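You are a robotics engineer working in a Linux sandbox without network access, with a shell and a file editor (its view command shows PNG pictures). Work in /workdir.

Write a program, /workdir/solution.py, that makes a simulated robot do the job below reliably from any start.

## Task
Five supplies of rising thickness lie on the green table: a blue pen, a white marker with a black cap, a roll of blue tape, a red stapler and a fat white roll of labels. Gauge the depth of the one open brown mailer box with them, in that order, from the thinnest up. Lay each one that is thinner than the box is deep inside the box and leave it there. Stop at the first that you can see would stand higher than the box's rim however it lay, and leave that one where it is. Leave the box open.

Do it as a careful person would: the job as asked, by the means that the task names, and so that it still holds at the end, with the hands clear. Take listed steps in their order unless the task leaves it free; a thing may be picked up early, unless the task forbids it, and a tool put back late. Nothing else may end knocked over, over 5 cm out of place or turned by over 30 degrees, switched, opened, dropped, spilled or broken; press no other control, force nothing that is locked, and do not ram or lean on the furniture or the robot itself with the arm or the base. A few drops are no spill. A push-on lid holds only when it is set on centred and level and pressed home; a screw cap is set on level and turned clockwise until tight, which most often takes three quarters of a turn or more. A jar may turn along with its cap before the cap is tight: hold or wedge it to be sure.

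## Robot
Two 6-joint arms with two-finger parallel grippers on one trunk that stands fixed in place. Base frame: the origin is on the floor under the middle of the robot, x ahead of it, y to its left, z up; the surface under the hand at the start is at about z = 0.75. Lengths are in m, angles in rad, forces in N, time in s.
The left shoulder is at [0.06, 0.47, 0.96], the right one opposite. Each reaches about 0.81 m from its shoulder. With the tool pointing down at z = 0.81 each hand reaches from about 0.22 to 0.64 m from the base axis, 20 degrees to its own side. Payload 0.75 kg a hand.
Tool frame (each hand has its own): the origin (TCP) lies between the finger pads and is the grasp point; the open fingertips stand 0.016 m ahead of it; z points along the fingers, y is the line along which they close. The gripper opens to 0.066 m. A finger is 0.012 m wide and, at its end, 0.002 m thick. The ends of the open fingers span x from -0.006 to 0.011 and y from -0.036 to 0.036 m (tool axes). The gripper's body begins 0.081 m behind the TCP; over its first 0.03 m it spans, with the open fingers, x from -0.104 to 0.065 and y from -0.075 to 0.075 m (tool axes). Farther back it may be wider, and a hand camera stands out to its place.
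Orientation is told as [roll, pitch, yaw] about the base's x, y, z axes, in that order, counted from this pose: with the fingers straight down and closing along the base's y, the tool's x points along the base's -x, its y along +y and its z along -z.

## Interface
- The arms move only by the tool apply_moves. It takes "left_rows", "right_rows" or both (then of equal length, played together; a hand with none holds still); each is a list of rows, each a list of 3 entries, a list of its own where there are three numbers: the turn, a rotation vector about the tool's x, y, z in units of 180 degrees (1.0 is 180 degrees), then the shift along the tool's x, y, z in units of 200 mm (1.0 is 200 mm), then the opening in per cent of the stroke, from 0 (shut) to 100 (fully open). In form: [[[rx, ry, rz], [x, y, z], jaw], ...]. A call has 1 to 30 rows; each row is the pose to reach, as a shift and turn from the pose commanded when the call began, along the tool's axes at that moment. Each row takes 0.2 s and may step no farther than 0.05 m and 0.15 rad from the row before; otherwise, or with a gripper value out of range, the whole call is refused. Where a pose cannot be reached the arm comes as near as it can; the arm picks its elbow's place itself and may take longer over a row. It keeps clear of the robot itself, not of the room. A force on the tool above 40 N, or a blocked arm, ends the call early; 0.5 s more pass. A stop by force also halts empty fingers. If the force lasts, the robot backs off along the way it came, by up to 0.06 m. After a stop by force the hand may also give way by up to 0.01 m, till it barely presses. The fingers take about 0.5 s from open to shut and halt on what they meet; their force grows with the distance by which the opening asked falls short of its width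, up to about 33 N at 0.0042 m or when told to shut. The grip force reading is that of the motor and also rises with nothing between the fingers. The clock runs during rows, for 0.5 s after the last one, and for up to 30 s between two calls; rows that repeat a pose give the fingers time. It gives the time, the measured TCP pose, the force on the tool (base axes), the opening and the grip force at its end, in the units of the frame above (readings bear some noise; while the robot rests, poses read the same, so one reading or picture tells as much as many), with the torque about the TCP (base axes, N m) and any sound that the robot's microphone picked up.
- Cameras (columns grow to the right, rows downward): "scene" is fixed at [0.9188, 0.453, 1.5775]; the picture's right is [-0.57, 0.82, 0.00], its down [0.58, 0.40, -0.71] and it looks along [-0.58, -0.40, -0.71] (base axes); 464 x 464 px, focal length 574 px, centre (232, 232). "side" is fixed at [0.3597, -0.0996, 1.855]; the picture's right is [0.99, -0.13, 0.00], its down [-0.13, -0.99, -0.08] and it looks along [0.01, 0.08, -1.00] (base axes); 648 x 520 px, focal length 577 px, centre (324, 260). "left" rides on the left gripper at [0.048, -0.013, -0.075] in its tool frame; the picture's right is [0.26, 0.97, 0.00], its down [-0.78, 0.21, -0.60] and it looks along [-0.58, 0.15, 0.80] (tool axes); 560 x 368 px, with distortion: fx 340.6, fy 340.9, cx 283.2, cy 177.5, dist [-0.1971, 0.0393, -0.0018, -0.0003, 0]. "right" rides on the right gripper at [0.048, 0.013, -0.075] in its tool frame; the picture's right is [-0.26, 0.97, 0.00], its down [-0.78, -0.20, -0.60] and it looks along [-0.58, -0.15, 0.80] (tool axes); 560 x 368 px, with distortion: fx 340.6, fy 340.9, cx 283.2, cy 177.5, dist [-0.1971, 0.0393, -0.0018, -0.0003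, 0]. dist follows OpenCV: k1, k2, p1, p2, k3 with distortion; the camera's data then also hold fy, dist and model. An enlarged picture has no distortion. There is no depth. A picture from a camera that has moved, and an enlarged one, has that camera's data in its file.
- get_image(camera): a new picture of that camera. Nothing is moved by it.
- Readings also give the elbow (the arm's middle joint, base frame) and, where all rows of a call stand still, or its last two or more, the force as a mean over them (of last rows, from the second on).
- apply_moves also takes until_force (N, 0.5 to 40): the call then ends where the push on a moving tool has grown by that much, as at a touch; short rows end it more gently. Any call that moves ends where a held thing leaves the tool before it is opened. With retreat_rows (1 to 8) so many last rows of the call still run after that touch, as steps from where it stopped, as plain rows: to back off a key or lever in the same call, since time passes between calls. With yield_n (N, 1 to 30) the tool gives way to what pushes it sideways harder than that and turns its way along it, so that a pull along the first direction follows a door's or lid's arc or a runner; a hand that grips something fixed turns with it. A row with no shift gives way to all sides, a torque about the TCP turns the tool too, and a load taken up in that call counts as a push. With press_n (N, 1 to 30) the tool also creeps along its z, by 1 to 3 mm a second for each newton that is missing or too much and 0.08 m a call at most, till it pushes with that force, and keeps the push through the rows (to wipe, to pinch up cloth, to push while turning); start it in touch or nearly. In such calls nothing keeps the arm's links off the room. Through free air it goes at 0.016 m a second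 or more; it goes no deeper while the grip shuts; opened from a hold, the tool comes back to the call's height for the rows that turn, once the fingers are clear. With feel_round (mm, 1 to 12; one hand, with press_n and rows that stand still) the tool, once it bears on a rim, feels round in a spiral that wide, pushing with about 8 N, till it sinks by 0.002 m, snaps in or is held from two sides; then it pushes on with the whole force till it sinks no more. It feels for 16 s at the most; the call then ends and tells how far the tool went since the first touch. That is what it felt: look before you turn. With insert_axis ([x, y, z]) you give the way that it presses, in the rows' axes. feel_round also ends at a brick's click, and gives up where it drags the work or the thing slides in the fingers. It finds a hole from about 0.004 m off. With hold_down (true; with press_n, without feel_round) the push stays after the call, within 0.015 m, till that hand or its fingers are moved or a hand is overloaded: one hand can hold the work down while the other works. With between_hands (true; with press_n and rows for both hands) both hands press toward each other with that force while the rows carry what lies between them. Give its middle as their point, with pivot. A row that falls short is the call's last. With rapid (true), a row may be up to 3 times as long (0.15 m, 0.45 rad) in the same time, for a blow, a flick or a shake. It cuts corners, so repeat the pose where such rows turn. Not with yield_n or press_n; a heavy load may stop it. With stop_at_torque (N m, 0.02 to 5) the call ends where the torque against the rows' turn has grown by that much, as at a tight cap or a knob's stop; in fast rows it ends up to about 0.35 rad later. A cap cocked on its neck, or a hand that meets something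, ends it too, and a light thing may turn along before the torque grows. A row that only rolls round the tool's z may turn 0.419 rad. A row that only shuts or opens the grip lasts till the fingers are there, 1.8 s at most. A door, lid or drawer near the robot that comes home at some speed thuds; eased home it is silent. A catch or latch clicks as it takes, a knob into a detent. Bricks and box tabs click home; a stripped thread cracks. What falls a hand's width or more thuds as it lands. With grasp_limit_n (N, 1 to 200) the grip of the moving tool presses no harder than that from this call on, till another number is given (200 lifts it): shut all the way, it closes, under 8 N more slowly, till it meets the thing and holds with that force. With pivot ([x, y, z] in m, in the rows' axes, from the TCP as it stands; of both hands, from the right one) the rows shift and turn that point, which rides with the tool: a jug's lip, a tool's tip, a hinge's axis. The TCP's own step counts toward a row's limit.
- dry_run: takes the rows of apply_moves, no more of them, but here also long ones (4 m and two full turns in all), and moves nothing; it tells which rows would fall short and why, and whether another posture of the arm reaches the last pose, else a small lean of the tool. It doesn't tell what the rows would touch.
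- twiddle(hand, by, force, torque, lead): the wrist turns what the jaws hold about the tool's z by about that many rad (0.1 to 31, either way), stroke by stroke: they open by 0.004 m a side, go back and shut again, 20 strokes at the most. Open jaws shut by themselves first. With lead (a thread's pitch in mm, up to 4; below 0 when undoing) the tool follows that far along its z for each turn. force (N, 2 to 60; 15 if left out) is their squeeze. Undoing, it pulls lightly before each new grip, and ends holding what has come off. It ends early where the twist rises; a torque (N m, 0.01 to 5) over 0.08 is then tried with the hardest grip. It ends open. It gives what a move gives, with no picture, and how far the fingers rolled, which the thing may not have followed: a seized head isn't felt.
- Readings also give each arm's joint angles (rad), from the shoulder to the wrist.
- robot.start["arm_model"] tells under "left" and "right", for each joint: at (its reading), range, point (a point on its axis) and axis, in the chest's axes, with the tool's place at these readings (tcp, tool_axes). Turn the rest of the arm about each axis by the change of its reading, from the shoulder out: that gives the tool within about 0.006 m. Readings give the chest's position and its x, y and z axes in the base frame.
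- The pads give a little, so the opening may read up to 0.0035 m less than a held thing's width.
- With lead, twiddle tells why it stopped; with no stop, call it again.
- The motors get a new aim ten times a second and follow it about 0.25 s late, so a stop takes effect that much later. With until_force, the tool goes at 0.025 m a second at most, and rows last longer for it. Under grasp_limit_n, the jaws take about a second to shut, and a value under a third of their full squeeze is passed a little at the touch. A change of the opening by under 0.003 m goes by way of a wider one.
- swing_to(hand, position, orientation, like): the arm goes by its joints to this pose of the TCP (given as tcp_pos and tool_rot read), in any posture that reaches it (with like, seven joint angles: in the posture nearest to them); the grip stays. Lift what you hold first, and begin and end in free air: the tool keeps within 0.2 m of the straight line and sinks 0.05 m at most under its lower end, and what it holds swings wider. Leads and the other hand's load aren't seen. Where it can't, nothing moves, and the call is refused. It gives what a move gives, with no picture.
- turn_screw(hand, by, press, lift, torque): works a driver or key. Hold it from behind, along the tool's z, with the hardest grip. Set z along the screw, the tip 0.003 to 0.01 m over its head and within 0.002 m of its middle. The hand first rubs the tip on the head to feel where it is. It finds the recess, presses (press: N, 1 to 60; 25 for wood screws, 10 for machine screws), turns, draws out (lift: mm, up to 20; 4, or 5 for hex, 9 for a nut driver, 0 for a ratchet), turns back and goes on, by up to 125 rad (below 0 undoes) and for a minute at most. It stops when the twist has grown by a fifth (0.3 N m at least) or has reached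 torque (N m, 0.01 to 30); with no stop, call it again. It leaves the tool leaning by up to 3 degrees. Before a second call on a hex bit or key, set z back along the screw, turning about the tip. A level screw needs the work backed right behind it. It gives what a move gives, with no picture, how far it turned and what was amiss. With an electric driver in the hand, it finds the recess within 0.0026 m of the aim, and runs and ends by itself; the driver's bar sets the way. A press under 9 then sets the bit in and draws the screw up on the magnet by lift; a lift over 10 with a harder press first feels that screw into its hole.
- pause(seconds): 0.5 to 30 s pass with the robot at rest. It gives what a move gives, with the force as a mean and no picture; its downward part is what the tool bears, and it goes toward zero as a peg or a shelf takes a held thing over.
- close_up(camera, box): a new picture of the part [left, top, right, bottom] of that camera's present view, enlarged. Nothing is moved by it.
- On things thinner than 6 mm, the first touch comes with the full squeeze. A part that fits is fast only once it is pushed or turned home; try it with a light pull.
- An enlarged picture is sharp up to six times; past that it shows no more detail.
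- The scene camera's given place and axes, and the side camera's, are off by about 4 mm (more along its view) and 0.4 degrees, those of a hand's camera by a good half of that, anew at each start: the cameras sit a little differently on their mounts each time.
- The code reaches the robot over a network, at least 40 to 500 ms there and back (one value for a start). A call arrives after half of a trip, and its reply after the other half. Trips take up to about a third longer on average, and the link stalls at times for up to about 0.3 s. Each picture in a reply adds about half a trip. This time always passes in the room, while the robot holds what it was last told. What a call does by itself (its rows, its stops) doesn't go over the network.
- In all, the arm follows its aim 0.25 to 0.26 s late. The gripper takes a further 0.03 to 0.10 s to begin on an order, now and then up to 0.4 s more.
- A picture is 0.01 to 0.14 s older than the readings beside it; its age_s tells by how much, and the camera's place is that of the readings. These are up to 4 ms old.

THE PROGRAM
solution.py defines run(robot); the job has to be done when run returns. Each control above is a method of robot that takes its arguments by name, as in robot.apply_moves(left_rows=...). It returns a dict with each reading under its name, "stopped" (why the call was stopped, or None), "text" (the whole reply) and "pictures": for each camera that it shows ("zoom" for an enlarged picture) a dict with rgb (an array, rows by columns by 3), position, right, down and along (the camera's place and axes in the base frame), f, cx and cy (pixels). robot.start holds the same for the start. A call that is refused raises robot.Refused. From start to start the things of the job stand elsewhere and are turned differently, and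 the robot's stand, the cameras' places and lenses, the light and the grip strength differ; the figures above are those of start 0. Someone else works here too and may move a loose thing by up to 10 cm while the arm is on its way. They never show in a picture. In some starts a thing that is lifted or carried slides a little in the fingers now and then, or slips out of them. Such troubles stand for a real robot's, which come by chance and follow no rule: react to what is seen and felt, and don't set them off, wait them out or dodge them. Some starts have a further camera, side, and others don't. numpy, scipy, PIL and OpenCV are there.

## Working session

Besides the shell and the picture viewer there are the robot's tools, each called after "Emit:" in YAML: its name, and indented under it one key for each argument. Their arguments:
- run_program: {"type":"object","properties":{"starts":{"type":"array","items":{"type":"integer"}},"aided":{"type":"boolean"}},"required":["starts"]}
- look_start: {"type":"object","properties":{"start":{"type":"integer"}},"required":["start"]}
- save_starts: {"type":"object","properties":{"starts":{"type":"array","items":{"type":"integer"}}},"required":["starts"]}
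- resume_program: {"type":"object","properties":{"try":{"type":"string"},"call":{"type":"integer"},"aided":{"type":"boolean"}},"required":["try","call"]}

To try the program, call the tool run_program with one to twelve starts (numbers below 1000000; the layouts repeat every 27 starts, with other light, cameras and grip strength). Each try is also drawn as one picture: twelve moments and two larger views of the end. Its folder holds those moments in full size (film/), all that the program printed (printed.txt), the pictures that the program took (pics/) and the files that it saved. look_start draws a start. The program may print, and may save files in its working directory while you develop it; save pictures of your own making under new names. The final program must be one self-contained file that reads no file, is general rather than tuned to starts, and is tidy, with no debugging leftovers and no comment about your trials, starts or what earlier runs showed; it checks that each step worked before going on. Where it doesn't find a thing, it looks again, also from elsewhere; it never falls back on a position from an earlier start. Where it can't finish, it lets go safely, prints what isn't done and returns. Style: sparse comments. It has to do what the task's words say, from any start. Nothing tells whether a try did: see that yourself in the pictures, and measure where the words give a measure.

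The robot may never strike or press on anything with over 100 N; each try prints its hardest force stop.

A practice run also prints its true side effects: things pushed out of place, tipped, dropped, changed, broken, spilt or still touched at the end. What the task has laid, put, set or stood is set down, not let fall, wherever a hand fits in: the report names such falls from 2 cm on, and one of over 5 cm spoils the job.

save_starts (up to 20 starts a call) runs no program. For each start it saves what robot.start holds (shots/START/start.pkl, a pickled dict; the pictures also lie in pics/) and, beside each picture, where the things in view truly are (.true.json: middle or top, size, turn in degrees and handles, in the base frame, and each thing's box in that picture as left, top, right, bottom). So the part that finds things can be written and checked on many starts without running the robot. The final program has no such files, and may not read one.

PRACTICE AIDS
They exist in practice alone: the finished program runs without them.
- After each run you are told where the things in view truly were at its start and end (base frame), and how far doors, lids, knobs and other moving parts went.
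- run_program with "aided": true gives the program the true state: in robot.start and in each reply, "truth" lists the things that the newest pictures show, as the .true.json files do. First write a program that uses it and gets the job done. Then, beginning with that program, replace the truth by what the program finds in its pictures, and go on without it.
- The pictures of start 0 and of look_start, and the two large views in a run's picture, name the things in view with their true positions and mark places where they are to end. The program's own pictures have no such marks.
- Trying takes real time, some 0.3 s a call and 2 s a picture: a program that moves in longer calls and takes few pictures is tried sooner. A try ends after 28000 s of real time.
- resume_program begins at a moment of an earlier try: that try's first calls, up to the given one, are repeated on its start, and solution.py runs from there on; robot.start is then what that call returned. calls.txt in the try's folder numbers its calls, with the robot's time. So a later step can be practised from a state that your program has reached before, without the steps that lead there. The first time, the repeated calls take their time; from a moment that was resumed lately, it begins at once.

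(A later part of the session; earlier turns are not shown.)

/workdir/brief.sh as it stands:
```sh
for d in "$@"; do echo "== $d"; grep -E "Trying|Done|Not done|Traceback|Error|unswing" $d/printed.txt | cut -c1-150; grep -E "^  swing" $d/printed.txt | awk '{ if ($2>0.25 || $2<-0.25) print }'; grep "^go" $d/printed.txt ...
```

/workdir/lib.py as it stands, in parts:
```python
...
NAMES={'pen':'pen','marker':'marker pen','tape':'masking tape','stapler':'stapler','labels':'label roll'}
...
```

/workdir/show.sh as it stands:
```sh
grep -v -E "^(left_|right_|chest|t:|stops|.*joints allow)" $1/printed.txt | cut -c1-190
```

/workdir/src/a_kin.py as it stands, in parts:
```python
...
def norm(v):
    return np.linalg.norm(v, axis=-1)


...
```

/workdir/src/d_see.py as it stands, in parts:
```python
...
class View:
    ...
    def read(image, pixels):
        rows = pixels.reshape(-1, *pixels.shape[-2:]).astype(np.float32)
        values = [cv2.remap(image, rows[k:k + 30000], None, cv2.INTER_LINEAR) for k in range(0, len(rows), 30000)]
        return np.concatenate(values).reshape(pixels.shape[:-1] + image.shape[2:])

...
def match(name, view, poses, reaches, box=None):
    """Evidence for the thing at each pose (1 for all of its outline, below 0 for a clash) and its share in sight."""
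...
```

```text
  follow stapler [17.9 -1.6 -4.2 11.2] 0.54 0.64 | err [ 8. -6.] -5 tilt 0 z [0.75, 0.782]
   lower 14 pos [ 3.   2.8 12.6] [2.4, -4.2, 5.5]
   lower 11 pos [2.6 3.3 8.7] [0.3, -1.5, 5.0]
   lower 8 pos [2.5 3.9 5.6] [-0.5, -0.2, 4.4]
   lower 5 pos [2.5 4.  1.5] [-1.5, 1.5, 4.9]
   lower 2 pos [ 2.7  3.9 -1.2] [-1.6, 1.4, 4.8]
   relaxed [ 5.2  4.7 -1.4] [-3.2, 5.4, -0.6]
  width 0.0314 short -1.2
      [282 left t=716 cpu=168]
   in hand [-5.91 -0.6  -1.77 -0.02 -0.03] [ 0.12  0.15  0.13  0.15  0.18  0.18  0.2   0.18  0.18  0.17  0.08  0.07  0.08 -0.07 -0.07]
  lay at [ 0.617  0.118 -2.903  0.753] fall 0.004
go left room [43. 38. 85. 44.] ends [55. 44.] len 396 True
      [285 side t=724 cpu=171]
      [286 scene t=724 cpu=171]
box [0.618 0.062] [163.  112.7] 0.0804 0.53 False | err [-5.  3.] -0.0 lid 113.1
      [287 left t=724 cpu=172]
   in hand [-2.04  0.09 -0.97 -0.06 -0.01] [-0.07 -0.07 -0.05 -0.04 -0.04 -0.05  0.17  0.16  0.16 -0.03 -0.08 -0.08 -0.08 -0.13 -0.12]
  swing -0.06 0.17 planned slope 0.03 | err [62. -3.] -2 tilt 4 z [0.85, 0.886]
go left room [43. 40. 95. 55.] ends [44. 43.] len 120 True
   lower 14 pos [0.2 5.5 6.3] [-26.2, 20.9, -0.8]
   lower 11 pos [0.9 6.  1.6] [-26.8, 20.4, 1.6]
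   lower 8 pos [2.2 4.6 1.6] [4.6, -4.6, 3.3]
   lower 5 pos [ 2.3  5.7 -1.4] [6.6, -5.8, 3.4]
   lower 2 pos [ 2.   6.4 -3.7] [-8.7, 5.3, 4.0]
   relaxed [ 2.2  6.7 -4.1] [5.1, -7.0, -0.3]
      [295 left t=735 cpu=172]
  before release 0.0314 | err [10. -9.] -3 tilt 5 z [0.753, 0.789]
      [298 left t=739 cpu=172]
  follow stapler [-10.4   4.2  -0.1   7.7] 0.35 0.48 | err [-2. -4.] -3 tilt 0 z [0.753, 0.785]
go left room [  42.   21.   97. 1012.] ends [ 42. 106.] len 960 True
      [300 side t=748 cpu=175]
      [301 scene t=748 cpu=175]
box [0.619 0.06 ] [162.9 112.3] 0.0805 0.6 False | err [-4.  1.] -0.1 lid -0.0
  spot tape [0.602 0.013 0.    0.75 ] 1.69 | err [-6.  1.] 0 tilt 0 z [0.753, 0.778]
  spot stapler [0.599 0.124 3.435 0.75 ] 1.07 | err [-9. -2.] -0 tilt 0 z [0.753, 0.785]
  spot labels [ 0.313 -0.397  0.     0.75 ] 0.35 | err [-8.  2.] 0 tilt 0 z [0.75, 0.856]
  spot marker [0.56  0.162 0.306 0.75 ] 1.07 | err [-5.  2.] -1 tilt 0 z [0.753, 0.771]
  spot pen [0.511 0.041 1.721 0.75 ] 1.5 | err [-8.  1.] -0 tilt 0 z [0.753, 0.763]
Done.

start 15: the program ran to its end; ended at 226 s after 145 calls; force stops 0; side effects: none; picture: runs/013_start15/film.png
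truly, at the start (base frame, m): pen middle [0.308, 0.038, 0.755], turned 130.0 degrees; mailer box top [0.54, -0.078, 0.753], turned -90.0 degrees; marker pen middle [0.3, -0.155, 0.759], turned 179.0 degrees; masking tape middle [0.454, 0.336, 0.762], turned 74.0 degrees; stapler middle [0.422, -0.341, 0.766], turned 147.0 degrees; stapler arm middle [0.421, -0.34, 0.791], turned to -0.0 degrees (shut 0.0, open 9.0); mailer box middle [0.541, -0.078, 0.792], turned -90.0 degrees; dust flap middle [0.717, -0.244, 0.981], turned to 0.0 degrees (shut 0.0, open 60.0); dust flap middle [0.714, 0.091, 0.981], turned to 0.0 degrees (shut 0.0, open 60.0); label roll middle [0.325, -0.5, 0.803], turned -90.0 degrees; mailer box lid middle [0.747, -0.076, 0.97], turned to 112.2 degrees (shut 0.0, open 112.0)
truly, at the end (base frame, m): pen middle [0.46, -0.136, 0.757], turned -63.0 degrees; mailer box top [0.549, -0.073, 0.753], turned -89.0 degrees; marker pen middle [0.609, -0.143, 0.762], turned -112.0 degrees; masking tape middle [0.487, -0.003, 0.765], turned -77.0 degrees; stapler middle [0.56, -0.095, 0.769], turned 59.0 degrees; label roll middle [0.325, -0.5, 0.803], turned -90.0 degrees
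truly, parts that move: stapler arm turns from 0 (shut) to 9 (open) degrees: -0 at the start, -0 to -0 on the way, -0 at the end; dust flap turns from 0 (shut) to 60 (open) degrees: 0 at the start, 0 to 0.1 on the way, 0.1 at the end; dust flap turns from 0 (shut) to 60 (open) degrees: 0 at the start, 0 to 0.1 on the way, 0.1 at the end; mailer box lid turns from 0 (shut) to 112 (open) degrees: 112.2 at the start, 112.2 to 115.2 on the way, 115.2 at the end; dust flap turns from 0 (shut) to 60 (open) degrees: 0 at the start, 0 to 0.7 on the way, 0.7 at the end; dust flap turns from 0 (shut) to 60 (open) degrees: 0.2 at the start, 0.2 to 0.2 on the way, 0.2 at the end; dust flap turns from 0 (shut) to 60 (open) degrees: 0.2 at the start, 0.2 to 0.2 on the way, 0.2 at the end; front flap turns from 0 (shut) to 90 (open) degrees: 0 at the start, 0 to 0 on the way, 0 at the end
63 | err [ 4. -6.] 1 tilt 0 z [0.75, 0.782]
   lower 14 pos [ 3.5  1.6 15.3] [3.9, -0.2, 5.0]
   lower 11 pos [ 2.6  1.9 12.4] [3.5, -0.3, 6.2]
   lower 8 pos [2.2 1.6 8.8] [5.1, 0.4, 5.6]
   lower 5 pos [1.8 1.7 5.5] [4.6, 0.2, 6.2]
   lower 2 pos [1.8 1.9 3.1] [3.4, 0.5, 6.4]
   lower -1 pos [ 1.6  1.7 -0.3] [3.8, -0.8, 8.1]
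   lower -4 pos [ 1.7  1.7 -0.4] [3.0, -1.0, 12.0]
   lower -7 pos [ 1.8  1.7 -0.5] [0.7, -2.6, 17.2]
   relaxed [ 1.9  1.7 -0.4] [-5.1, -2.4, -0.1]
  width 0.0375 short -0.5
      [124 right t=199 cpu=56]
   in hand [-11.84   3.35   2.16   0.01  -0.02] [-0.24  0.37  0.34  0.22  0.36  0.4   0.39  0.39  0.39  0.39  0.34  0.13 -0.12 -0.06 -0.11]
  lay at [ 0.551 -0.103  1.038  0.753] fall 0.0
go right room [45. 39. 82. 38.] ends [46. 82.] len 528 True
      [127 side t=207 cpu=59]
      [128 scene t=207 cpu=59]
box [ 0.546 -0.073] [270.1 113.1] 0.0802 0.45 False | err [-3.  0.] -0.9 lid 115.0
      [129 right t=207 cpu=59]
   in hand [ 0.62  0.53  2.61  0.07 -0.  ] [ 0.03 -0.02 -0.01  0.02  0.02  0.01  0.04  0.18  0.18 -0.14 -0.13 -0.19 -0.13 -0.14 -0.16]
  swing 0.07 0.18 planned slope -0.0 | err [-4. -2.] 0 tilt 2 z [0.845, 0.882]
go right room [ 58.  38. 107.  52.] ends [82. 58.] len 72 True
   lower 14 pos [-0.3  0.2  8.9] [-19.8, -14.3, 2.7]
   lower 11 pos [1.1 1.6 8.9] [-5.5, -3.8, 3.4]
   lower 8 pos [0.4 1.6 4.8] [-8.6, -5.7, 4.2]
   lower 5 pos [0.9 1.8 3.1] [-1.1, -1.5, 3.6]
   lower 2 pos [1.1 2.1 1.7] [-1.2, -0.9, 5.0]
   lower -1 pos [1.9 2.9 1.2] [0.9, 0.1, 5.1]
   lower -4 pos [2.4 3.2 0.8] [1.7, 1.0, 9.0]
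   relaxed [2.6 3.2 2.5] [-18.7, -13.4, -0.3]
      [139 right t=217 cpu=60]
  before release 0.0375 | err [-9. -8.] 0 tilt 1 z [0.755, 0.788]
      [142 right t=221 cpu=60]
  follow stapler [4.7 7.4 0.4 2.7] 0.52 0.56 | err [-4. -0.] 1 tilt 0 z [0.753, 0.785]
go right room [  47.   25.  108. 1012.] ends [ 73. 127.] len 855 True
      [144 side t=226 cpu=60]
      [145 scene t=226 cpu=60]
box [ 0.546 -0.077] [271.  116.3] 0.0805 0.52 False | err [-3. -4.] -0.0 lid 115.2
  spot tape [ 0.489 -0.005  0.     0.75 ] 1.45 | err [ 2. -2.] 0 tilt 0 z [0.753, 0.778]
  spot stapler [ 0.564 -0.096  1.063  0.75 ] 1.47 | err [ 4. -1.] 2 tilt 0 z [0.753, 0.785]
  spot labels [ 0.327 -0.498  0.     0.75 ] 0.9 | err [2. 2.] 0 tilt 0 z [0.75, 0.856]
  spot marker [ 0.612 -0.144  4.324  0.75 ] 1.09 | err [ 3. -1.] -0 tilt 18 z [0.75, 0.773]
  spot pen [ 0.462 -0.137  5.174  0.75 ] 1.36 | err [ 2. -1.] -1 tilt 54 z [0.749, 0.765]
Done.

start 16: the program ran to its end; ended at 486 s after 241 calls; force stops 0; side effects: none; picture: runs/013_start16/film.png
truly, at the start (base frame, m): pen middle [0.292, 0.249, 0.755], turned 20.0 degrees; mailer box top [0.563, 0.021, 0.753], turned 176.0 degrees; marker pen middle [0.279, -0.043, 0.759], turned 20.0 degrees; masking tape middle [0.359, 0.369, 0.762], turned -80.0 degrees; stapler middle [0.374, -0.246, 0.766], turned -95.0 degrees; dust flap middle [0.385, -0.143, 0.981], turned to 0.0 degrees (shut 0.0, open 60.0); mailer box lid middle [0.549, -0.186, 0.97], turned to 112.2 degrees (shut 0.0, open 112.0); stapler arm middle [0.374, -0.247, 0.791], turned to -0.0 degrees (shut 0.0, open 9.0); front flap middle [0.545, -0.254, 1.148], turned to 90.0 degrees (shut 0.0, open 90.0); mailer box middle [0.563, 0.02, 0.792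], turned 176.0 degrees; label roll middle [0.271, -0.35, 0.803], turned -90.0 degrees; dust flap middle [0.718, -0.165, 0.981], turned to 0.0 degrees (shut 0.0, open 60.0); bagged grey top middle [0.579, -0.341, 0.783], turned -91.0 degrees; bagged light blue top middle [0.579, -0.372, 0.798], turned -88.0 degrees; bagged navy top middle [0.617, 0.527, 0.782], turned -88.0 degrees; bagged black top middle [0.607, -0.334, 0.764], turned -92.0 degrees
truly, at the end (base frame, m): pen middle [0.497, 0.116, 0.757], turned -10.0 degrees; mailer box top [0.567, 0.016, 0.753], turned 176.0 degrees; marker pen middle [0.541, -0.055, 0.762], turned -23.0 degrees; masking tape middle [0.637, 0.051, 0.765], turned 1.0 degrees; stapler middle [0.519, 0.031, 0.769], turned -45.0 degrees; label roll middle [0.271, -0.35, 0.803], turned -90.0 degrees; dust flap middle [0.387, -0.164, 0.977], turned to 1.0 degrees (shut 0.0, open 60.0)
truly, parts that move: dust flap turns from 0 (shut) to 60 (open) degrees: 0 at the start, 0 to 0 on the way, 0 at the end; mailer box lid turns from 0 (shut) to 112 (open) degrees: 112.2 at the start, 112.2 to 118.7 on the way, 118.7 at the end; stapler arm turns from 0 (shut) to 9 (open) degrees: -0 at the start, -0 to -0 on the way, -0 at the end; front flap turns from 0 (shut) to 90 (open) degrees: 90 at the start, 0 to 90.1 on the way, 0 at the end; dust flap turns from 0 (shut) to 60 (open) degrees: 0 at the start, 0 to 0 on the way, 0 at the end; dust flap turns from 0 (shut) to 60 (open) degrees: 0 at the start, 0 to 1 on the way, 1 at the end; front flap turns from 0 (shut) to 90 (open) degrees: 0 at the start, 0 to 0 on the way, 0 at the end; front flap turns from 0 (shut) to 90 (open) degrees: 0 at the start, 0 to 0 on the way, 0 at the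 end
] len 468 True
      [210 left t=443 cpu=119]
  follow stapler [ 7.2  9.9 -3.6  0.9] 0.53 0.56 | err [2. 5.] -3 tilt 0 z [0.75, 0.782]
   lower 14 pos [ 1.9 -0.5 15.2] [2.8, -2.5, 6.7]
   lower 11 pos [ 1.8 -0.2 11.4] [1.1, 0.4, 5.9]
   lower 8 pos [ 1.9 -0.3  8.8] [1.9, -1.0, 6.2]
   lower 5 pos [1.5 0.3 4.8] [-1.2, 1.8, 6.4]
   lower 2 pos [ 1.5 -0.2  2.6] [0.3, 2.0, 5.7]
   lower -1 pos [ 1.5 -0.1 -0.4] [-0.4, 1.7, 6.7]
   lower -4 pos [ 1.9 -0.3 -0.5] [-1.8, 4.4, 14.6]
   relaxed [ 1.8 -0.5 -0.4] [-5.9, 8.6, -0.7]
  width 0.0375 short -0.5
      [221 left t=456 cpu=119]
   in hand [ 0.44 -0.5  -1.31  0.01  0.04] [-0.18 -0.08 -0.09  0.43  0.44  0.44  0.46  0.45  0.44  0.22  0.42  0.41  0.33  0.19 -0.16]
  lay at [ 0.517  0.034 -0.807  0.753] fall 0.001
go left room [46. 38. 93. 36.] ends [47. 65.] len 624 True
      [224 side t=464 cpu=123]
      [225 scene t=464 cpu=123]
box [0.563 0.012] [175.9 116.7] 0.0796 0.42 False | err [-4. -4.] -0.1 lid 117.4
      [226 left t=464 cpu=123]
   in hand [-0.62 -0.13  0.12  0.05 -0.01] [-0.   -0.04 -0.04 -0.01  0.06  0.06  0.45  0.43  0.45 -0.16 -0.06 -0.19 -0.19 -0.19 -0.16]
  swing 0.05 0.45 planned slope -0.0 | err [-4.  3.] 1 tilt 4 z [0.844, 0.883]
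go left room [ 47.  38. 110.  66.] ends [65. 47.] len 66 True
   lower 14 pos [0.2 0.9 9.6] [2.7, -1.7, 3.7]
   lower 11 pos [0.4 0.7 8.7] [2.1, -1.5, 5.6]
   lower 8 pos [0.2 0.7 4.5] [-3.3, 2.6, 4.1]
   lower 5 pos [-0.7  1.   0.5] [-16.9, 14.1, 4.9]
   lower 2 pos [-0.8  0.7 -0. ] [-20.2, 17.8, 6.0]
   lower -1 pos [-0.7  0.5 -0.2] [-19.0, 17.3, 9.5]
   relaxed [-0.5  0.2  0.1] [-16.4, 14.7, -1.3]
      [235 left t=475 cpu=124]
  before release 0.0371 | err [-3.  3.] -1 tilt 2 z [0.753, 0.786]
      [238 left t=480 cpu=124]
  follow stapler [-3.7  5.1 -0.9  6.3] 0.51 0.52 | err [-6.  8.] -2 tilt 0 z [0.753, 0.785]
go left room [  46.   24.  111. 1012.] ends [ 63. 127.] len 906 True
      [240 side t=485 cpu=124]
      [241 scene t=485 cpu=124]
box [0.563 0.015] [175.7 118.7] 0.0799 0.53 False | err [-4. -1.] -0.3 lid 118.7
  spot tape [0.632 0.051 0.    0.75 ] 1.72 | err [-5.  0.] 0 tilt 0 z [0.753, 0.778]
  spot stapler [0.515 0.029 5.487 0.75 ] 1.31 | err [-4. -2.] -1 tilt 0 z [0.753, 0.785]
  spot labels [ 0.267 -0.35   0.     0.75 ] 1.17 | err [-4.  0.] 0 tilt 0 z [0.75, 0.856]
  spot marker [ 0.534 -0.052  5.875  0.75 ] 1.57 | err [-7.  3.] -0 tilt 18 z [0.751, 0.774]
  spot pen [0.491 0.118 6.109 0.75 ] 1.43 | err [-6.  2.] 0 tilt 54 z [0.749, 0.765]
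Done.

start 20: the program ran to its end; ended at 444 s after 256 calls; force stops 1, the hardest at 40 N; side effects: none; picture: runs/013_start20/film.png
truly, at the start (base frame, m): pen middle [0.307, 0.162, 0.755], turned -68.0 degrees; mailer box top [0.65, 0.023, 0.753], turned 100.0 degrees; marker pen middle [0.243, -0.106, 0.759], turned -71.0 degrees; masking tape middle [0.368, 0.458, 0.762], turned -24.0 degrees; stapler middle [0.368, -0.229, 0.766], turned 137.0 degrees; dust flap middle [0.447, 0.156, 0.981], turned to 0.0 degrees (shut 0.0, open 60.0); mailer box lid middle [0.446, -0.014, 0.97], turned to 112.2 degrees (shut 0.0, open 112.0); front flap middle [0.379, -0.027, 1.148], turned to 90.0 degrees (shut 0.0, open 90.0); dust flap middle [0.508, -0.173, 0.981], turned to 0.0 degrees (shut 0.0, open 60.0); stapler arm middle [0.367, -0.228, 0.791], turned to -0.0 degrees (shut 0.0, open 9.0); label roll middle [0.32, -0.358, 0.803], turned -90.0 degrees; mailer box middle [0.649, 0.023, 0.792], turned 100.0 degrees; bagged navy top middle [0.617, 0.477, 0.782], turned -88.0 degrees
truly, at the end (base frame, m): pen middle [0.71, 0.109, 0.759], turned -57.0 degrees; mailer box top [0.65, 0.022, 0.753], turned 100.0 degrees; marker pen middle [0.716, 0.13, 0.763], turned 120.0 degrees; masking tape middle [0.587, 0.047, 0.765], turned -155.0 degrees; stapler middle [0.657, 0.098, 0.769], turned 126.0 degrees; label roll middle [0.32, -0.358, 0.803], turned -90.0 degrees; dust flap middle [0.445, 0.155, 0.981], turned to 0.3 degrees (shut 0.0, open 60.0); front flap middle [0.374, -0.028, 1.146], turned to 90.0 degrees (shut 0.0, open 90.0); mailer box lid middle [0.444, -0.015, 0.97], turned to 113.1 degrees (shut 0.0, open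 112.0)
truly, parts that move: dust flap turns from 0 (shut) to 60 (open) degrees: 0 at the start, 0 to 0 on the way, 0 at the end; mailer box lid turns from 0 (shut) to 112 (open) degrees: 112.2 at the start, 112.2 to 113.1 on the way, 113.1 at the end; front flap turns from 0 (shut) to 90 (open) degrees: 90 at the start, 0 to 90 on the way, 90 at the end; dust flap turns from 0 (shut) to 60 (open) degrees: 0 at the start, 0 to 0 on the way, 0 at the end; stapler arm turns from 0 (shut) to 9 (open) degrees: -0 at the start, -0 to 0.7 on the way, -0 at the end; dust flap turns from 0 (shut) to 60 (open) degrees: 0 at the start, 0 to 0.3 on the way, 0.3 at the end; front flap turns from 0 (shut) to 90 (open) degrees: 0 at the start, 0 to 0 on the way, 0 at the end; front flap turns from 0 (shut) to 90 (open) degrees: 0 at the start, 0 to 0 on the way, 0 at the end
, 1.0643]
right_tcp_pos: [0.0495, -0.1995, 0.972]
right_tool_rot: [0.006, -0.014, 1.569]
right_contact_force: [0.6, 1.8, 1.5]
right_torque: [-0.26, 0.11, -0.02]
right_gripper_width: 0.0559
right_gripper_force: 0.1
right_joint angles: [1.606, -0.251, 0.0, 2.142, 0.005, 1.239, 0.033]
right_elbow: [0.0607, -0.4882, 1.2644]
left joints allow a turn about the tool's z of: [5.411, -0.524]
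chest position: [0.0001, -0.0001, 0.96]
chest axes: [[1.0, 0.0, 0.0], [0.0, 1.0, 0.0], [0.0, 0.0, 1.0]]
stops so far: 1, the hardest at 40 N
stopped in row 4 (left hand): the force on the tool passed its limit at 40 N (the readings are from after the stop); the commanded pose is now the measured one
Trying again: the left arm halted (stopped in row 4 (left hand): the force on the tool passed its limit at 40 N (the readings are from after the stop); the commanded pose is now the measured one).
   plan stapler [ 0.995  0.    -0.307  0.448  0.     0.572  0.     0.107  0.     0.387  0.084 -0.017  0.008] 6.06
  lay at [0.657 0.097 2.14  0.753] fall 0.014
go left room [32. 89. 85. 48.] ends [32. 38.] len 48 True
      [242 side t=420 cpu=132]
      [243 scene t=420 cpu=132]
box [0.655 0.019] [100.3 112.6] 0.0793 0.47 False | err [ 5. -3.] 0.3 lid -0.0
      [244 left t=420 cpu=133]
   in hand [-1.78 -0.22 -2.08 -0.1   0.01] [-0.14 -0.04 -0.04 -0.04  0.06  0.17  0.17  0.17  0.08  0.08 -0.03 -0.05 -0.07 -0.08 -0.09]
  swing -0.1 0.17 planned slope 0.08 | err [ 2. -3.] -3 tilt 5 z [0.848, 0.894]
go left room [21. 37. 85. 49.] ends [38. 21.] len 93 True
   lower 14 pos [-3.8 -0.3  4.9] [-3.5, 2.6, 2.7]
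   lower 11 pos [-5.  -0.8 -0.5] [-17.4, 8.3, 3.0]
   relaxed [-5.2 -0.6 -2.7] [2.1, -1.9, -2.2]
      [249 left t=427 cpu=133]
  before release 0.0326 | err [ 1. -3.] -2 tilt 5 z [0.761, 0.808]
      [252 left t=430 cpu=133]
  follow stapler [-1.2  3.7  3.9  0.9] 0.39 0.67 | err [-1.  2.] 1 tilt 0 z [0.753, 0.785]
go left room [  27.   36.   85. 1012.] ends [ 27. 120.] len 1167 True
      [255 side t=444 cpu=137]
      [256 scene t=444 cpu=137]
box [0.654 0.025] [100.8 112.7] 0.0798 0.56 False | err [4. 3.] 0.8 lid 113.1
  spot tape [0.59  0.042 0.    0.75 ] 1.44 | err [ 3. -5.] 0 tilt 0 z [0.753, 0.778]
  spot stapler [0.66  0.1   2.229 0.75 ] 1.4 | err [3. 2.] 2 tilt 0 z [0.753, 0.785]
  spot labels [ 0.324 -0.358  0.     0.75 ] 1.27 | err [ 4. -0.] 0 tilt 0 z [0.75, 0.856]
  spot marker [0.72  0.125 2.074 0.75 ] 1.05 | err [ 4. -5.] -1 tilt 54 z [0.749, 0.777]
  spot pen None 0 
Done.

start 26: the program ran to its end; ended at 403 s after 215 calls; force stops 0; side effects: none; picture: runs/013_start26/film.png
truly, at the start (base frame, m): pen middle [0.258, 0.266, 0.755], turned 157.0 degrees; mailer box top [0.55, 0.107, 0.753], turned 87.0 degrees; marker pen middle [0.302, 0.056, 0.759], turned -18.0 degrees; masking tape middle [0.276, 0.488, 0.762], turned 116.0 degrees; stapler middle [0.297, -0.16, 0.766], turned -15.0 degrees; dust flap middle [0.384, 0.283, 0.981], turned to 0.0 degrees (shut 0.0, open 60.0); front flap middle [0.275, 0.121, 1.148], turned to 90.0 degrees (shut 0.0, open 90.0); mailer box lid middle [0.343, 0.118, 0.97], turned to 112.2 degrees (shut 0.0, open 112.0); label roll middle [0.253, -0.35, 0.803], turned -90.0 degrees; bagged light blue top middle [0.579, -0.372, 0.798], turned -88.0 degrees; bagged rainbow top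 middle [0.635, -0.412, 0.815], turned -93.0 degrees; bagged grey top middle [0.579, -0.341, 0.783], turned -91.0 degrees; dust flap middle [0.366, -0.051, 0.981], turned to 0.0 degrees (shut 0.0, open 60.0); bagged black top middle [0.607, -0.334, 0.764], turned -92.0 degrees; stapler arm middle [0.298, -0.16, 0.791], turned to -0.0 degrees (shut 0.0, open 9.0); mailer box middle [0.549, 0.107, 0.792], turned 87.0 degrees
truly, at the end (base frame, m): pen middle [0.452, 0.173, 0.758], turned 88.0 degrees; mailer box top [0.55, 0.109, 0.753], turned 88.0 degrees; marker pen middle [0.522, 0.149, 0.762], turned 89.0 degrees; masking tape middle [0.621, 0.181, 0.765], turned -61.0 degrees; stapler middle [0.558, 0.054, 0.769], turned -113.0 degrees; front flap middle [0.252, 0.121, 1.139], turned to 90.1 degrees (shut 0.0, open 90.0); mailer box lid middle [0.333, 0.118, 0.966], turned to 116.4 degrees (shut 0.0, open 112.0); label roll middle [0.253, -0.35, 0.803], turned -90.0 degrees; dust flap middle [0.371, 0.284, 0.979], turned to 0.3 degrees (shut 0.0, open 60.0); dust flap middle [0.357, -0.051, 0.979], turned to 0.3 degrees (shut 0.0, open 60.0)
truly, parts that move: dust flap turns from 0 (shut) to 60 (open) degrees: 0 at the start, 0 to 0 on the way, 0 at the end; front flap turns from 0 (shut) to 90 (open) degrees: 90 at the start, 90 to 90.1 on the way, 90.1 at the end; mailer box lid turns from 0 (shut) to 112 (open) degrees: 112.2 at the start, 112.2 to 116.4 on the way, 116.4 at the end; dust flap turns from 0 (shut) to 60 (open) degrees: 0 at the start, 0 to 0 on the way, 0 at the end; stapler arm turns from 0 (shut) to 9 (open) degrees: -0 at the start, -0 to 0.1 on the way, -0 at the end; front flap turns from 0 (shut) to 90 (open) degrees: 0 at the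 start, 0 to 0 on the way, 0 at the end; front flap turns from 0 (shut) to 90 (open) degrees: 90 at the start, 90 to 90 on the way, 90 at the end; front flap turns from 0 (shut) to 90 (open) degrees: 0 at the start, 0 to 0 on the way, 0 at the end
   -0.106  0.013  2.817  0.164  0.099 -0.025] 2.91
go right room [  37.   39.   90. 1012.] ends [108.  37.] len 678 True
      [185 right t=360 cpu=121]
  follow stapler [-0.  -9.8  4.7  3.8] 0.42 0.5 | err [ 2. -7.] 4 tilt 0 z [0.75, 0.782]
   lower 14 pos [ 1.7 -0.2 14.5] [3.9, 1.7, 4.9]
   lower 11 pos [ 0.2  0.2 10.4] [2.1, 0.0, 5.1]
   lower 8 pos [0.4 0.3 8. ] [2.1, 0.1, 5.1]
   lower 5 pos [0.3 0.5 4.7] [2.1, 0.1, 3.9]
   lower 2 pos [0.2 0.5 0.7] [1.1, -0.5, 5.2]
   lower -1 pos [ 0.   0.4 -2.2] [-0.4, -1.1, 5.0]
   relaxed [ 0.4  0.7 -2.6] [4.7, 4.3, -2.4]
  width 0.0319 short -2.2
      [195 right t=369 cpu=121]
   in hand [-7.62 -2.02 -0.38 -0.   -0.01] [-0.    0.07  0.12  0.23  0.22  0.21  0.22  0.2   0.21  0.2   0.17  0.22  0.02  0.02  0.03]
  lay at [ 0.552  0.048 -1.919  0.753] fall 0.014
go right room [36. 34. 70. 45.] ends [37. 36.] len 555 True
      [198 side t=378 cpu=124]
      [199 scene t=378 cpu=124]
box [0.551 0.115] [ 87.5 116.7] 0.0802 0.43 False | err [1. 6.] -0.5 lid 116.3
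      [200 right t=378 cpu=125]
   in hand [ 5.16  0.28  1.11 -0.06 -0.  ] [-0.12 -0.08 -0.04 -0.04  0.07  0.11  0.1   0.15  0.15  0.15 -0.03 -0.09 -0.09 -0.08 -0.07]
  swing -0.06 0.15 planned slope 0.16 | err [ 7. -8.] 3 tilt 13 z [0.851, 0.918]
go right room [18. 38. 82. 50.] ends [36. 18.] len 93 True
   lower 14 pos [-2.6 -1.1  5.6] [-22.5, -20.4, 2.2]
   lower 11 pos [-1.3 -1.   2.7] [-14.2, -13.2, 2.7]
   lower 8 pos [ 0.  -0.5  2.6] [5.2, 6.1, 2.6]
   lower 5 pos [-0.8 -1.3 -2.2] [-13.6, -11.8, 1.9]
   lower 2 pos [-1.7 -2.2 -8.4] [-14.4, -14.0, 3.0]
   relaxed [-1.7 -2.3 -8.5] [-16.8, -14.1, -0.5]
      [208 right t=387 cpu=125]
  before release 0.0319 | err [-3. -1.] 4 tilt 14 z [0.752, 0.819]
      [211 right t=390 cpu=125]
  follow stapler [2.1 4.4 1.6 3.2] 0.58 0.63 | err [-3. -2.] 5 tilt 0 z [0.753, 0.785]
go right room [  26.   28.   70. 1012.] ends [ 26. 108.] len 1137 True
      [214 side t=403 cpu=130]
      [215 scene t=403 cpu=130]
box [0.55  0.115] [ 87.6 116.6] 0.0801 0.55 False | err [0. 6.] -0.4 lid 116.4
  spot tape [0.623 0.186 0.    0.75 ] 1.66 | err [2. 5.] 0 tilt 0 z [0.753, 0.778]
  spot stapler [0.556 0.054 4.306 0.75 ] 1.28 | err [-2. -0.] -0 tilt 0 z [0.753, 0.785]
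  spot labels [ 0.252 -0.347  0.     0.75 ] 1.19 | err [-1.  3.] 0 tilt 0 z [0.75, 0.856]
  spot marker [0.522 0.152 1.561 0.75 ] 1.51 | err [0. 3.] 0 tilt 18 z [0.75, 0.773]
  spot pen [0.453 0.175 1.535 0.75 ] 0.94 | err [1. 2.] -0 tilt 162 z [0.752, 0.765]
Done.
```

```bash
cd /workdir; sh brief.sh runs/013_*; cat > t_line.py <<'E'
from lib import *
for run in sys.argv[1:]:
    print('==',run); last=None
    for f in sorted(glob.glob(f'runs/{run}/r*.pkl')):
        d=pickle.load(open(f,'rb')); T=d.get('truth') or []
        top=[t for t in T if t['name']=='mailer box' and 'top' in t]
        if top: ref=np.array(top[0]['top'][:2])
        lid=[t['now'] for t in T if t['name']=='mailer box lid' and norm(np.array(t['centre'][:2])-ref)<.35 and t['now']>50]
        now=(tuple(top[0]['top'][:2])+(top[0]['yaw'],) if top else last[0], lid[0] if lid else last[1] if last else 0)
        if now!=last and (last is None or norm(np.subtract(now[0],last[0])[:2])>.0015 or abs(now[1]-last[1])>.35): print('  ',prev if last else '','->',os.path.basename(f)[:-4],now); last=now
        prev=os.path.basename(f)[:-4]
E
python t_line.py 013_start6 013_start7 013_start8 013_start12 013_start13 013_start15 013_start16 013_start26 013_start10
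```

```text
== runs/013_start10
Trying again: the tape is not where it was seen.
Done.
min room 34.
== runs/013_start12
   unswing 1 True 0.019093435525894167
Trying again: the marker slipped out of the fingers.
Trying again: the tape is not where it was seen.
Done.
  swing -0.41 0.23 planned slope 0.06 | err [5. 5.] 5 tilt 68 z [0.85, 0.869]
  swing 0.26 0.17 planned slope -0.08 | err [ 9. -7.] 3 tilt 12 z [0.845, 0.872]
min room 13.
== runs/013_start13
Done.
min room -7.
== runs/013_start14
Trying again: the right arm halted (stopped in row 1 (right hand): the force on the tool passed its limit at 40 N (the readings are from after the sto
Trying again: the fingers did not get the stapler.
Done.
min room -35.
== runs/013_start15
Done.
  swing 0.26 0.6 planned slope -0.02 | err [-0.  6.] -1 tilt 21 z [0.851, 0.865]
min room 24.
== runs/013_start16
Trying again: the pen has moved.
Done.
min room -8.
== runs/013_start20
Trying again: the pen is not where it was seen.
Trying again: the left arm halted (stopped in row 4 (left hand): the force on the tool passed its limit at 40 N (the readings are from after the stop)
Done.
  swing 0.26 0.38 planned slope 0.0 | err [-4.  1.] -3 tilt 4 z [0.848, 0.863]
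min room -19.
== runs/013_start26
Done.
  swing -0.3 0.55 planned slope -0.17 | err [-73. -36.] 2 tilt 90 z [0.866, 0.893]
  swing 0.6 0.1 planned slope 0.18 | err [-42. -44.] -3 tilt 21 z [0.852, 0.91]
min room -7.
== runs/013_start5
Done.
min room 13.
== runs/013_start6
Trying again: the pen is not where it was seen.
Done.
min room 29.
== runs/013_start7
Done.
min room 24.
== runs/013_start8
Trying again: the tape met something before it was down.
Done.
min room 5.
== 013_start6
    -> r000_start ((0.6, -0.036, -1.0), 112.2)
   r041_right -> r044_right ((0.601, -0.04, -1.0), 113.1)
   r064_right -> r074_right ((0.602, -0.039, -1.0), 113.6)
   r074_right -> r077_right ((0.602, -0.043, 0.0), 114.4)
   r159_right -> r170_right ((0.603, -0.043, 0.0), 115.8)
== 013_start7
    -> r000_start ((0.602, -0.001, 5.0), 112.2)
   r073_right -> r076_right ((0.605, 0.006, 5.0), 113.3)
   r173_right -> r176_right ((0.605, 0.006, 5.0), 113.7)
== 013_start8
    -> r000_start ((0.599, -0.016, 0.0), 112.2)
   r135_right -> r138_right ((0.596, -0.024, 1.0), 114.6)
   r240_right -> r248_right ((0.597, -0.024, 1.0), 116.1)
== 013_start12
    -> r000_start ((0.597, 0.003, -124.0), 112.2)
   r034_right -> r037_right ((0.6, 0.0, -123.0), 114.7)
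   r110_right -> r122_right ((0.601, 0.001, -123.0), 116.3)
   r122_right -> r125_right ((0.598, 0.005, -124.0), 119.6)
   r216_right -> r223_right ((0.599, 0.005, -124.0), 175.0)
== 013_start13
    -> r000_start ((0.55, -0.018, -84.0), 112.2)
   r067_right -> r070_right ((0.55, -0.015, -85.0), 112.7)
   r100_left -> r103_left ((0.549, -0.016, -84.0), 113.5)
   r159_right -> r168_right ((0.549, -0.016, -84.0), 114.0)
== 013_start15
    -> r000_start ((0.54, -0.078, -90.0), 112.2)
   r034_right -> r037_right ((0.548, -0.074, -90.0), 113.2)
   r058_right -> r069_right ((0.549, -0.073, -89.0), 113.9)
   r093_left -> r103_left ((0.549, -0.073, -89.0), 114.8)
   r129_right -> r139_right ((0.549, -0.073, -89.0), 115.2)
== 013_start16
    -> r000_start ((0.563, 0.021, 176.0), 112.2)
   r054_left -> r064_left ((0.565, 0.018, 176.0), 113.7)
   r064_left -> r067_left ((0.566, 0.013, 176.0), 114.5)
   r130_left -> r133_left ((0.567, 0.016, 176.0), 117.1)
   r226_left -> r235_left ((0.567, 0.016, 176.0), 118.7)
== 013_start26
    -> r000_start ((0.55, 0.107, 87.0), 112.2)
   r064_left -> r074_left ((0.55, 0.109, 88.0), 114.9)
   r176_left -> r179_left ((0.55, 0.109, 88.0), 116.3)
== 013_start10
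    -> r000_start ((0.665, -0.145, -94.0), 0)
   r019_right -> r022_side ((0.665, -0.145, -94.0), 112.2)
   r067_right -> r070_right ((0.663, -0.143, -94.0), 114.0)
   r165_right -> r174_right ((0.663, -0.143, -94.0), 114.4)
   r174_right -> r177_right ((0.662, -0.142, -95.0), 115.3)
```

```bash
cd /workdir && cat > t_gap.py <<'E'
from lib import *
import re
C0={'pen':.0048,'marker':.009,'tape':.0122,'stapler':.016}
rows={}
for run in sorted(glob.glob('runs/01[23]_*')):
    L=open(f'{run}/printed.txt').read().split('\n')
    for i,l in enumerate(L):
        if l.startswith('===== '): name=l.split()[1]
        if l.startswith('  width'): w=l.split()
        if l.startswith('  lay at'): fall=float(l.split()[-1]); z=float(l.split(']')[0].split()[-1])
        if l.startswith('   relaxed'): h=float(l.split(']')[0].split()[-1].strip('['))
        if l.startswith('  before release'):
            n=int(re.match(r'\s+\[(\d+)',L[i-1])[1]); d=pickle.load(open(glob.glob(f'{run}/r{n:03d}_*')[0],'rb')); t=d['all'][NAMES[name]]
            up=t['centre'][2]-z-C0[name]
            rows.setdefault(name,[]).append((z>.751,fall*1000,h,up*1000,up*1000-fall*1000-h,float(w[1])*1000,float(w[3]),(t['foot_top_z'][0]-z)*1000))
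for n,r in rows.items():
    r=np.array(r); r=r[r[:,0]>0]; print(n,'fall h up err width short low'); print(r[np.argsort(r[:,4]),1:].round(0).astype(int).T)
E
python t_gap.py
```

```text
pen fall h up err width short low
[[14  7 14  8 12  9  4  3 14  4  2 13 14  6 14 12]
 [-2  0  2 -3 -4 -4  1  0 -4 -3 -2 -5 -3 -9 -4 -4]
 [ 5  0 10  2  5  4  4  2 10  2  2 11 14  0 13 18]
 [-7 -7 -6 -3 -2 -1 -1  0  1  1  2  3  3  3  3 10]
 [ 9  8  9  9  9  9  9  9 10 11 10  9  9  9 11  9]
 [ 4 -1 -1  1  3  4  1  0 -4  2  1  0  1 -2  3 -4]
 [-2 -2 -6 -2 -7 -5 -2 -3 -5 -3  0 -6  7 -1 -6  9]]
marker fall h up err width short low
[[ 6  8  5  8  8  6  3 14 12 22 10  5  8  6  8 11]
 [ 4  5  3  2 -2  4  3  7 -6  5 -1 -2 -4 -2 -3 -4]
 [ 3  6  1  4  0  5  3 18  5 27 10  5  6  6  9 16]
 [-7 -7 -7 -6 -6 -5 -3 -3 -1  0  1  2  2  3  4  9]
 [15 15 16 16 15 16 16 17 16 19 15 15 16 16 16 15]
 [ 6  2  2  5  1  5  0  2 -1 -1  4 -1  1 -2  3  0]
 [-2 -5 -2 -1 -1 -5  0  0 -4  4  0 -2 -4 -4 -6 -3]]
tape fall h up err width short low
[[  6  11   4  10   2  14  13  11  11   8  11  14   7   4  14  13]
 [ 13   4  12   9   8   2   3   4  -4   0   1  -1   2  -3  -4  -5]
 [  5   7  10  13   5  13  13  15   8  10  14  15  11   4  16  24]
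 [-14  -8  -7  -6  -5  -3  -3   0   1   2   2   2   2   3   6  16]
 [ 18  15  18  18  19  18  17  17  19  16  19  18  17  16  17  19]
 [  0   3  10   5   5  -2   3   0  -1  -1   3   7   0   0  -4   2]
 [  1  -3  -3  -3  -1  -1  -2  -5  -2   1  -1  -4  -4  -1   2   1]]
stapler fall h up err width short low
[[ 3  5  0  1  0  1 12  4  2  6  4 14  7  3 14]
 [ 5  1  2  2  2  0 -3 -3 -3 -3 -4 -3 -6 -4 -8]
 [ 2  2  0  2  2  1  9  2  0  5  2 15  6  9 16]
 [-6 -4 -1  0  0  0  0  1  1  2  2  4  5 10 11]
 [37 38 38 37 38 38 33 32 32 32 31 33 32 30 32]
 [-1  2  0 -1  0  0 -3 -2 -3 -1 -1 -1 -1 -5 -2]
 [ 1  2  0  0  2  0 -1  0  0  0  0  8 -1  5 -1]]
```

```bash
cd /workdir && sh show.sh runs/013_start14 | grep -v -E "lower|relaxed|in hand|plan " | cut -c1-130 | awk '/spot/ && !/labels/ {next} {print}' | head -100
```

```text
box [0.619 0.06 ] [162.9 112.2] 0.0806 0.6 True | err [-4.  1.] -0.1 lid 112.7
The box is 81 mm deep: it takes the pen, marker, tape, stapler.
===== pen
go left room [  78.  127.   94. 1012.] ends [162. 106.] len 549 True
go right room [ -35.  127.   75. 1012.] ends [-35. 100.] len 546 True
      [5 side t=17 cpu=6]
      [6 scene t=17 cpu=6]
box [0.618 0.06 ] [162.9 112.1] 0.0806 0.64 False | err [-5.  1.] -0.1 lid 112.7
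  spot labels [ 0.312 -0.398  0.     0.75 ] 0.44 | err [-8.  1.] 0 tilt 0 z [0.75, 0.856]
  search {'labels'} [ 0.41 -0.51  0.75] right
go right room [  41.  166.   88. 1012.] ends [100.  78.] len 1056 True
      [8 right t=30 cpu=13]
  spot labels None 0 
  search {'labels'} [ 0.47 -0.15  0.75] right
go right room [  32.  139.   84. 1012.] ends [78. 32.] len 330 True
      [10 right t=34 cpu=14]
  spot labels None 0 
  search {'labels'} [ 0.65 -0.51  0.75] right
go right room [  32.  128.   84. 1012.] ends [32. 71.] len 408 True
      [12 right t=38 cpu=14]
  spot labels None 0 
  search {'labels'} [0.44 0.09 0.75] left
go right room [  40.  105.   98. 1012.] ends [ 71. 100.] len 1110 True
go left room [  57.  177.   88. 1012.] ends [106.  92.] len 903 True
      [15 left t=52 cpu=19]
  spot labels None 0 
  search {'labels'} [0.32 0.42 0.75] left
go left room [  92.  177.   88. 1012.] ends [ 92. 225.] len 582 True
      [17 left t=56 cpu=19]
  spot labels None 0 
  search {'labels'} [ 0.26 -0.3   0.75] right
go left room [ 106.  177.   98. 1012.] ends [225. 106.] len 654 True
go right room [  45.  177.   98. 1012.] ends [100.  65.] len 549 True
      [20 right t=64 cpu=20]
  spot labels None 0 
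  search {'labels'} [ 0.65 -0.24  0.75] right
go right room [  44.  155.   69. 1012.] ends [65. 44.] len 804 True
      [22 right t=71 cpu=23]
  spot labels None 0 
  search {'labels'} [0.26 0.03 0.75] left
go right room [  38.   78.   69. 1012.] ends [ 44. 100.] len 1239 True
go left room [  77.  177.   93. 1012.] ends [106.  77.] len 561 True
      [26 left t=87 cpu=28]
  spot labels None 0 
  search {'labels'} [0.56 0.27 0.75] left
go left room [  51.  177.   75. 1012.] ends [ 77. 179.] len 420 True
      [28 left t=91 cpu=29]
  spot labels None 0 
  search {'labels'} [0.23 0.24 0.75] left
go left room [  98.  177.   75. 1012.] ends [179. 127.] len 537 True
      [30 left t=95 cpu=29]
  spot labels None 0 
  search {'labels'} [ 0.62 -0.06  0.75] left
go left room [  46.  177.   85. 1012.] ends [127.  81.] len 633 True
      [33 left t=104 cpu=31]
  spot labels None 0 
  search {'labels'} [ 0.44 -0.03  0.75] left
go left room [  72.  177.   85. 1012.] ends [81. 79.] len 363 True
      [35 left t=108 cpu=32]
  spot labels None 0 
  search {'labels'} [ 0.41 -0.51  0.75] right
go left room [  46.  177.   90. 1012.] ends [ 79. 106.] len 762 True
go right room [  41.  150.   91. 1012.] ends [100.  84.] len 1086 True
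      [38 right t=122 cpu=35]
  spot labels None 0 
  search {'labels'} [0.41 0.57 0.75] left
go right room [  41.  148.   91. 1012.] ends [ 84. 100.] len 1086 True
go left room [ 106.  177.   97. 1012.] ends [106. 215.] len 1068 True
      [41 left t=136 cpu=39]
  spot labels None 0 
  search {'labels'} [0.62 0.21 0.75] left
go left room [ 137.   78.   69. 1012.] ends [215. 137.] len 375 True
      [43 left t=142 cpu=40]
  spot labels None 0 
  search {'labels'} [ 0.44 -0.15  0.75] right
go left room [  99.   78.   70. 1012.] ends [137. 106.] len 990 True
go right room [  40.  136.   89. 1012.] ends [100.  40.] len 738 True
      [46 right t=155 cpu=42]
  spot labels None 0 
  search {'labels'} [ 0.65 -0.51  0.75] right
go right room [  40.  152.   81. 1012.] ends [40. 79.] len 627 True
      [48 right t=160 cpu=43]
  spot labels None 0 
  search {'labels'} [0.23 0.57 0.75] left
go right room [  38.   97.   81. 1012.] ends [ 79. 100.] len 1260 True
go left room [ 106.  177.   90. 1012.] ends [106. 200.] len 1248 True
      [51 left t=177 cpu=48]
  spot labels None 0 
  search {'labels'} [ 0.23 -0.6   0.75] right
go left room [ 106.  177.   90. 1012.] ends [200. 106.] len 1248 True
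go right room [  45.  149.   98. 1012.] ends [100. 100.] len 1197 True
      [54 right t=189 cpu=49]
  spot labels None 0 
  search {'labels'} [ 0.26 -0.3   0.75] right
go right room [  55.  177.   97. 1012.] ends [100.  55.] len 645 True
      [56 right t=193 cpu=50]
  spot labels None 0 
  search {'labels'} [0.5  0.21 0.75] left
go right room [  43.  177.   97. 1012.] ends [ 55. 100.] len 627 True
go left room [ 105.  177.   88. 1012.] ends [106. 157.] len 951 True
```

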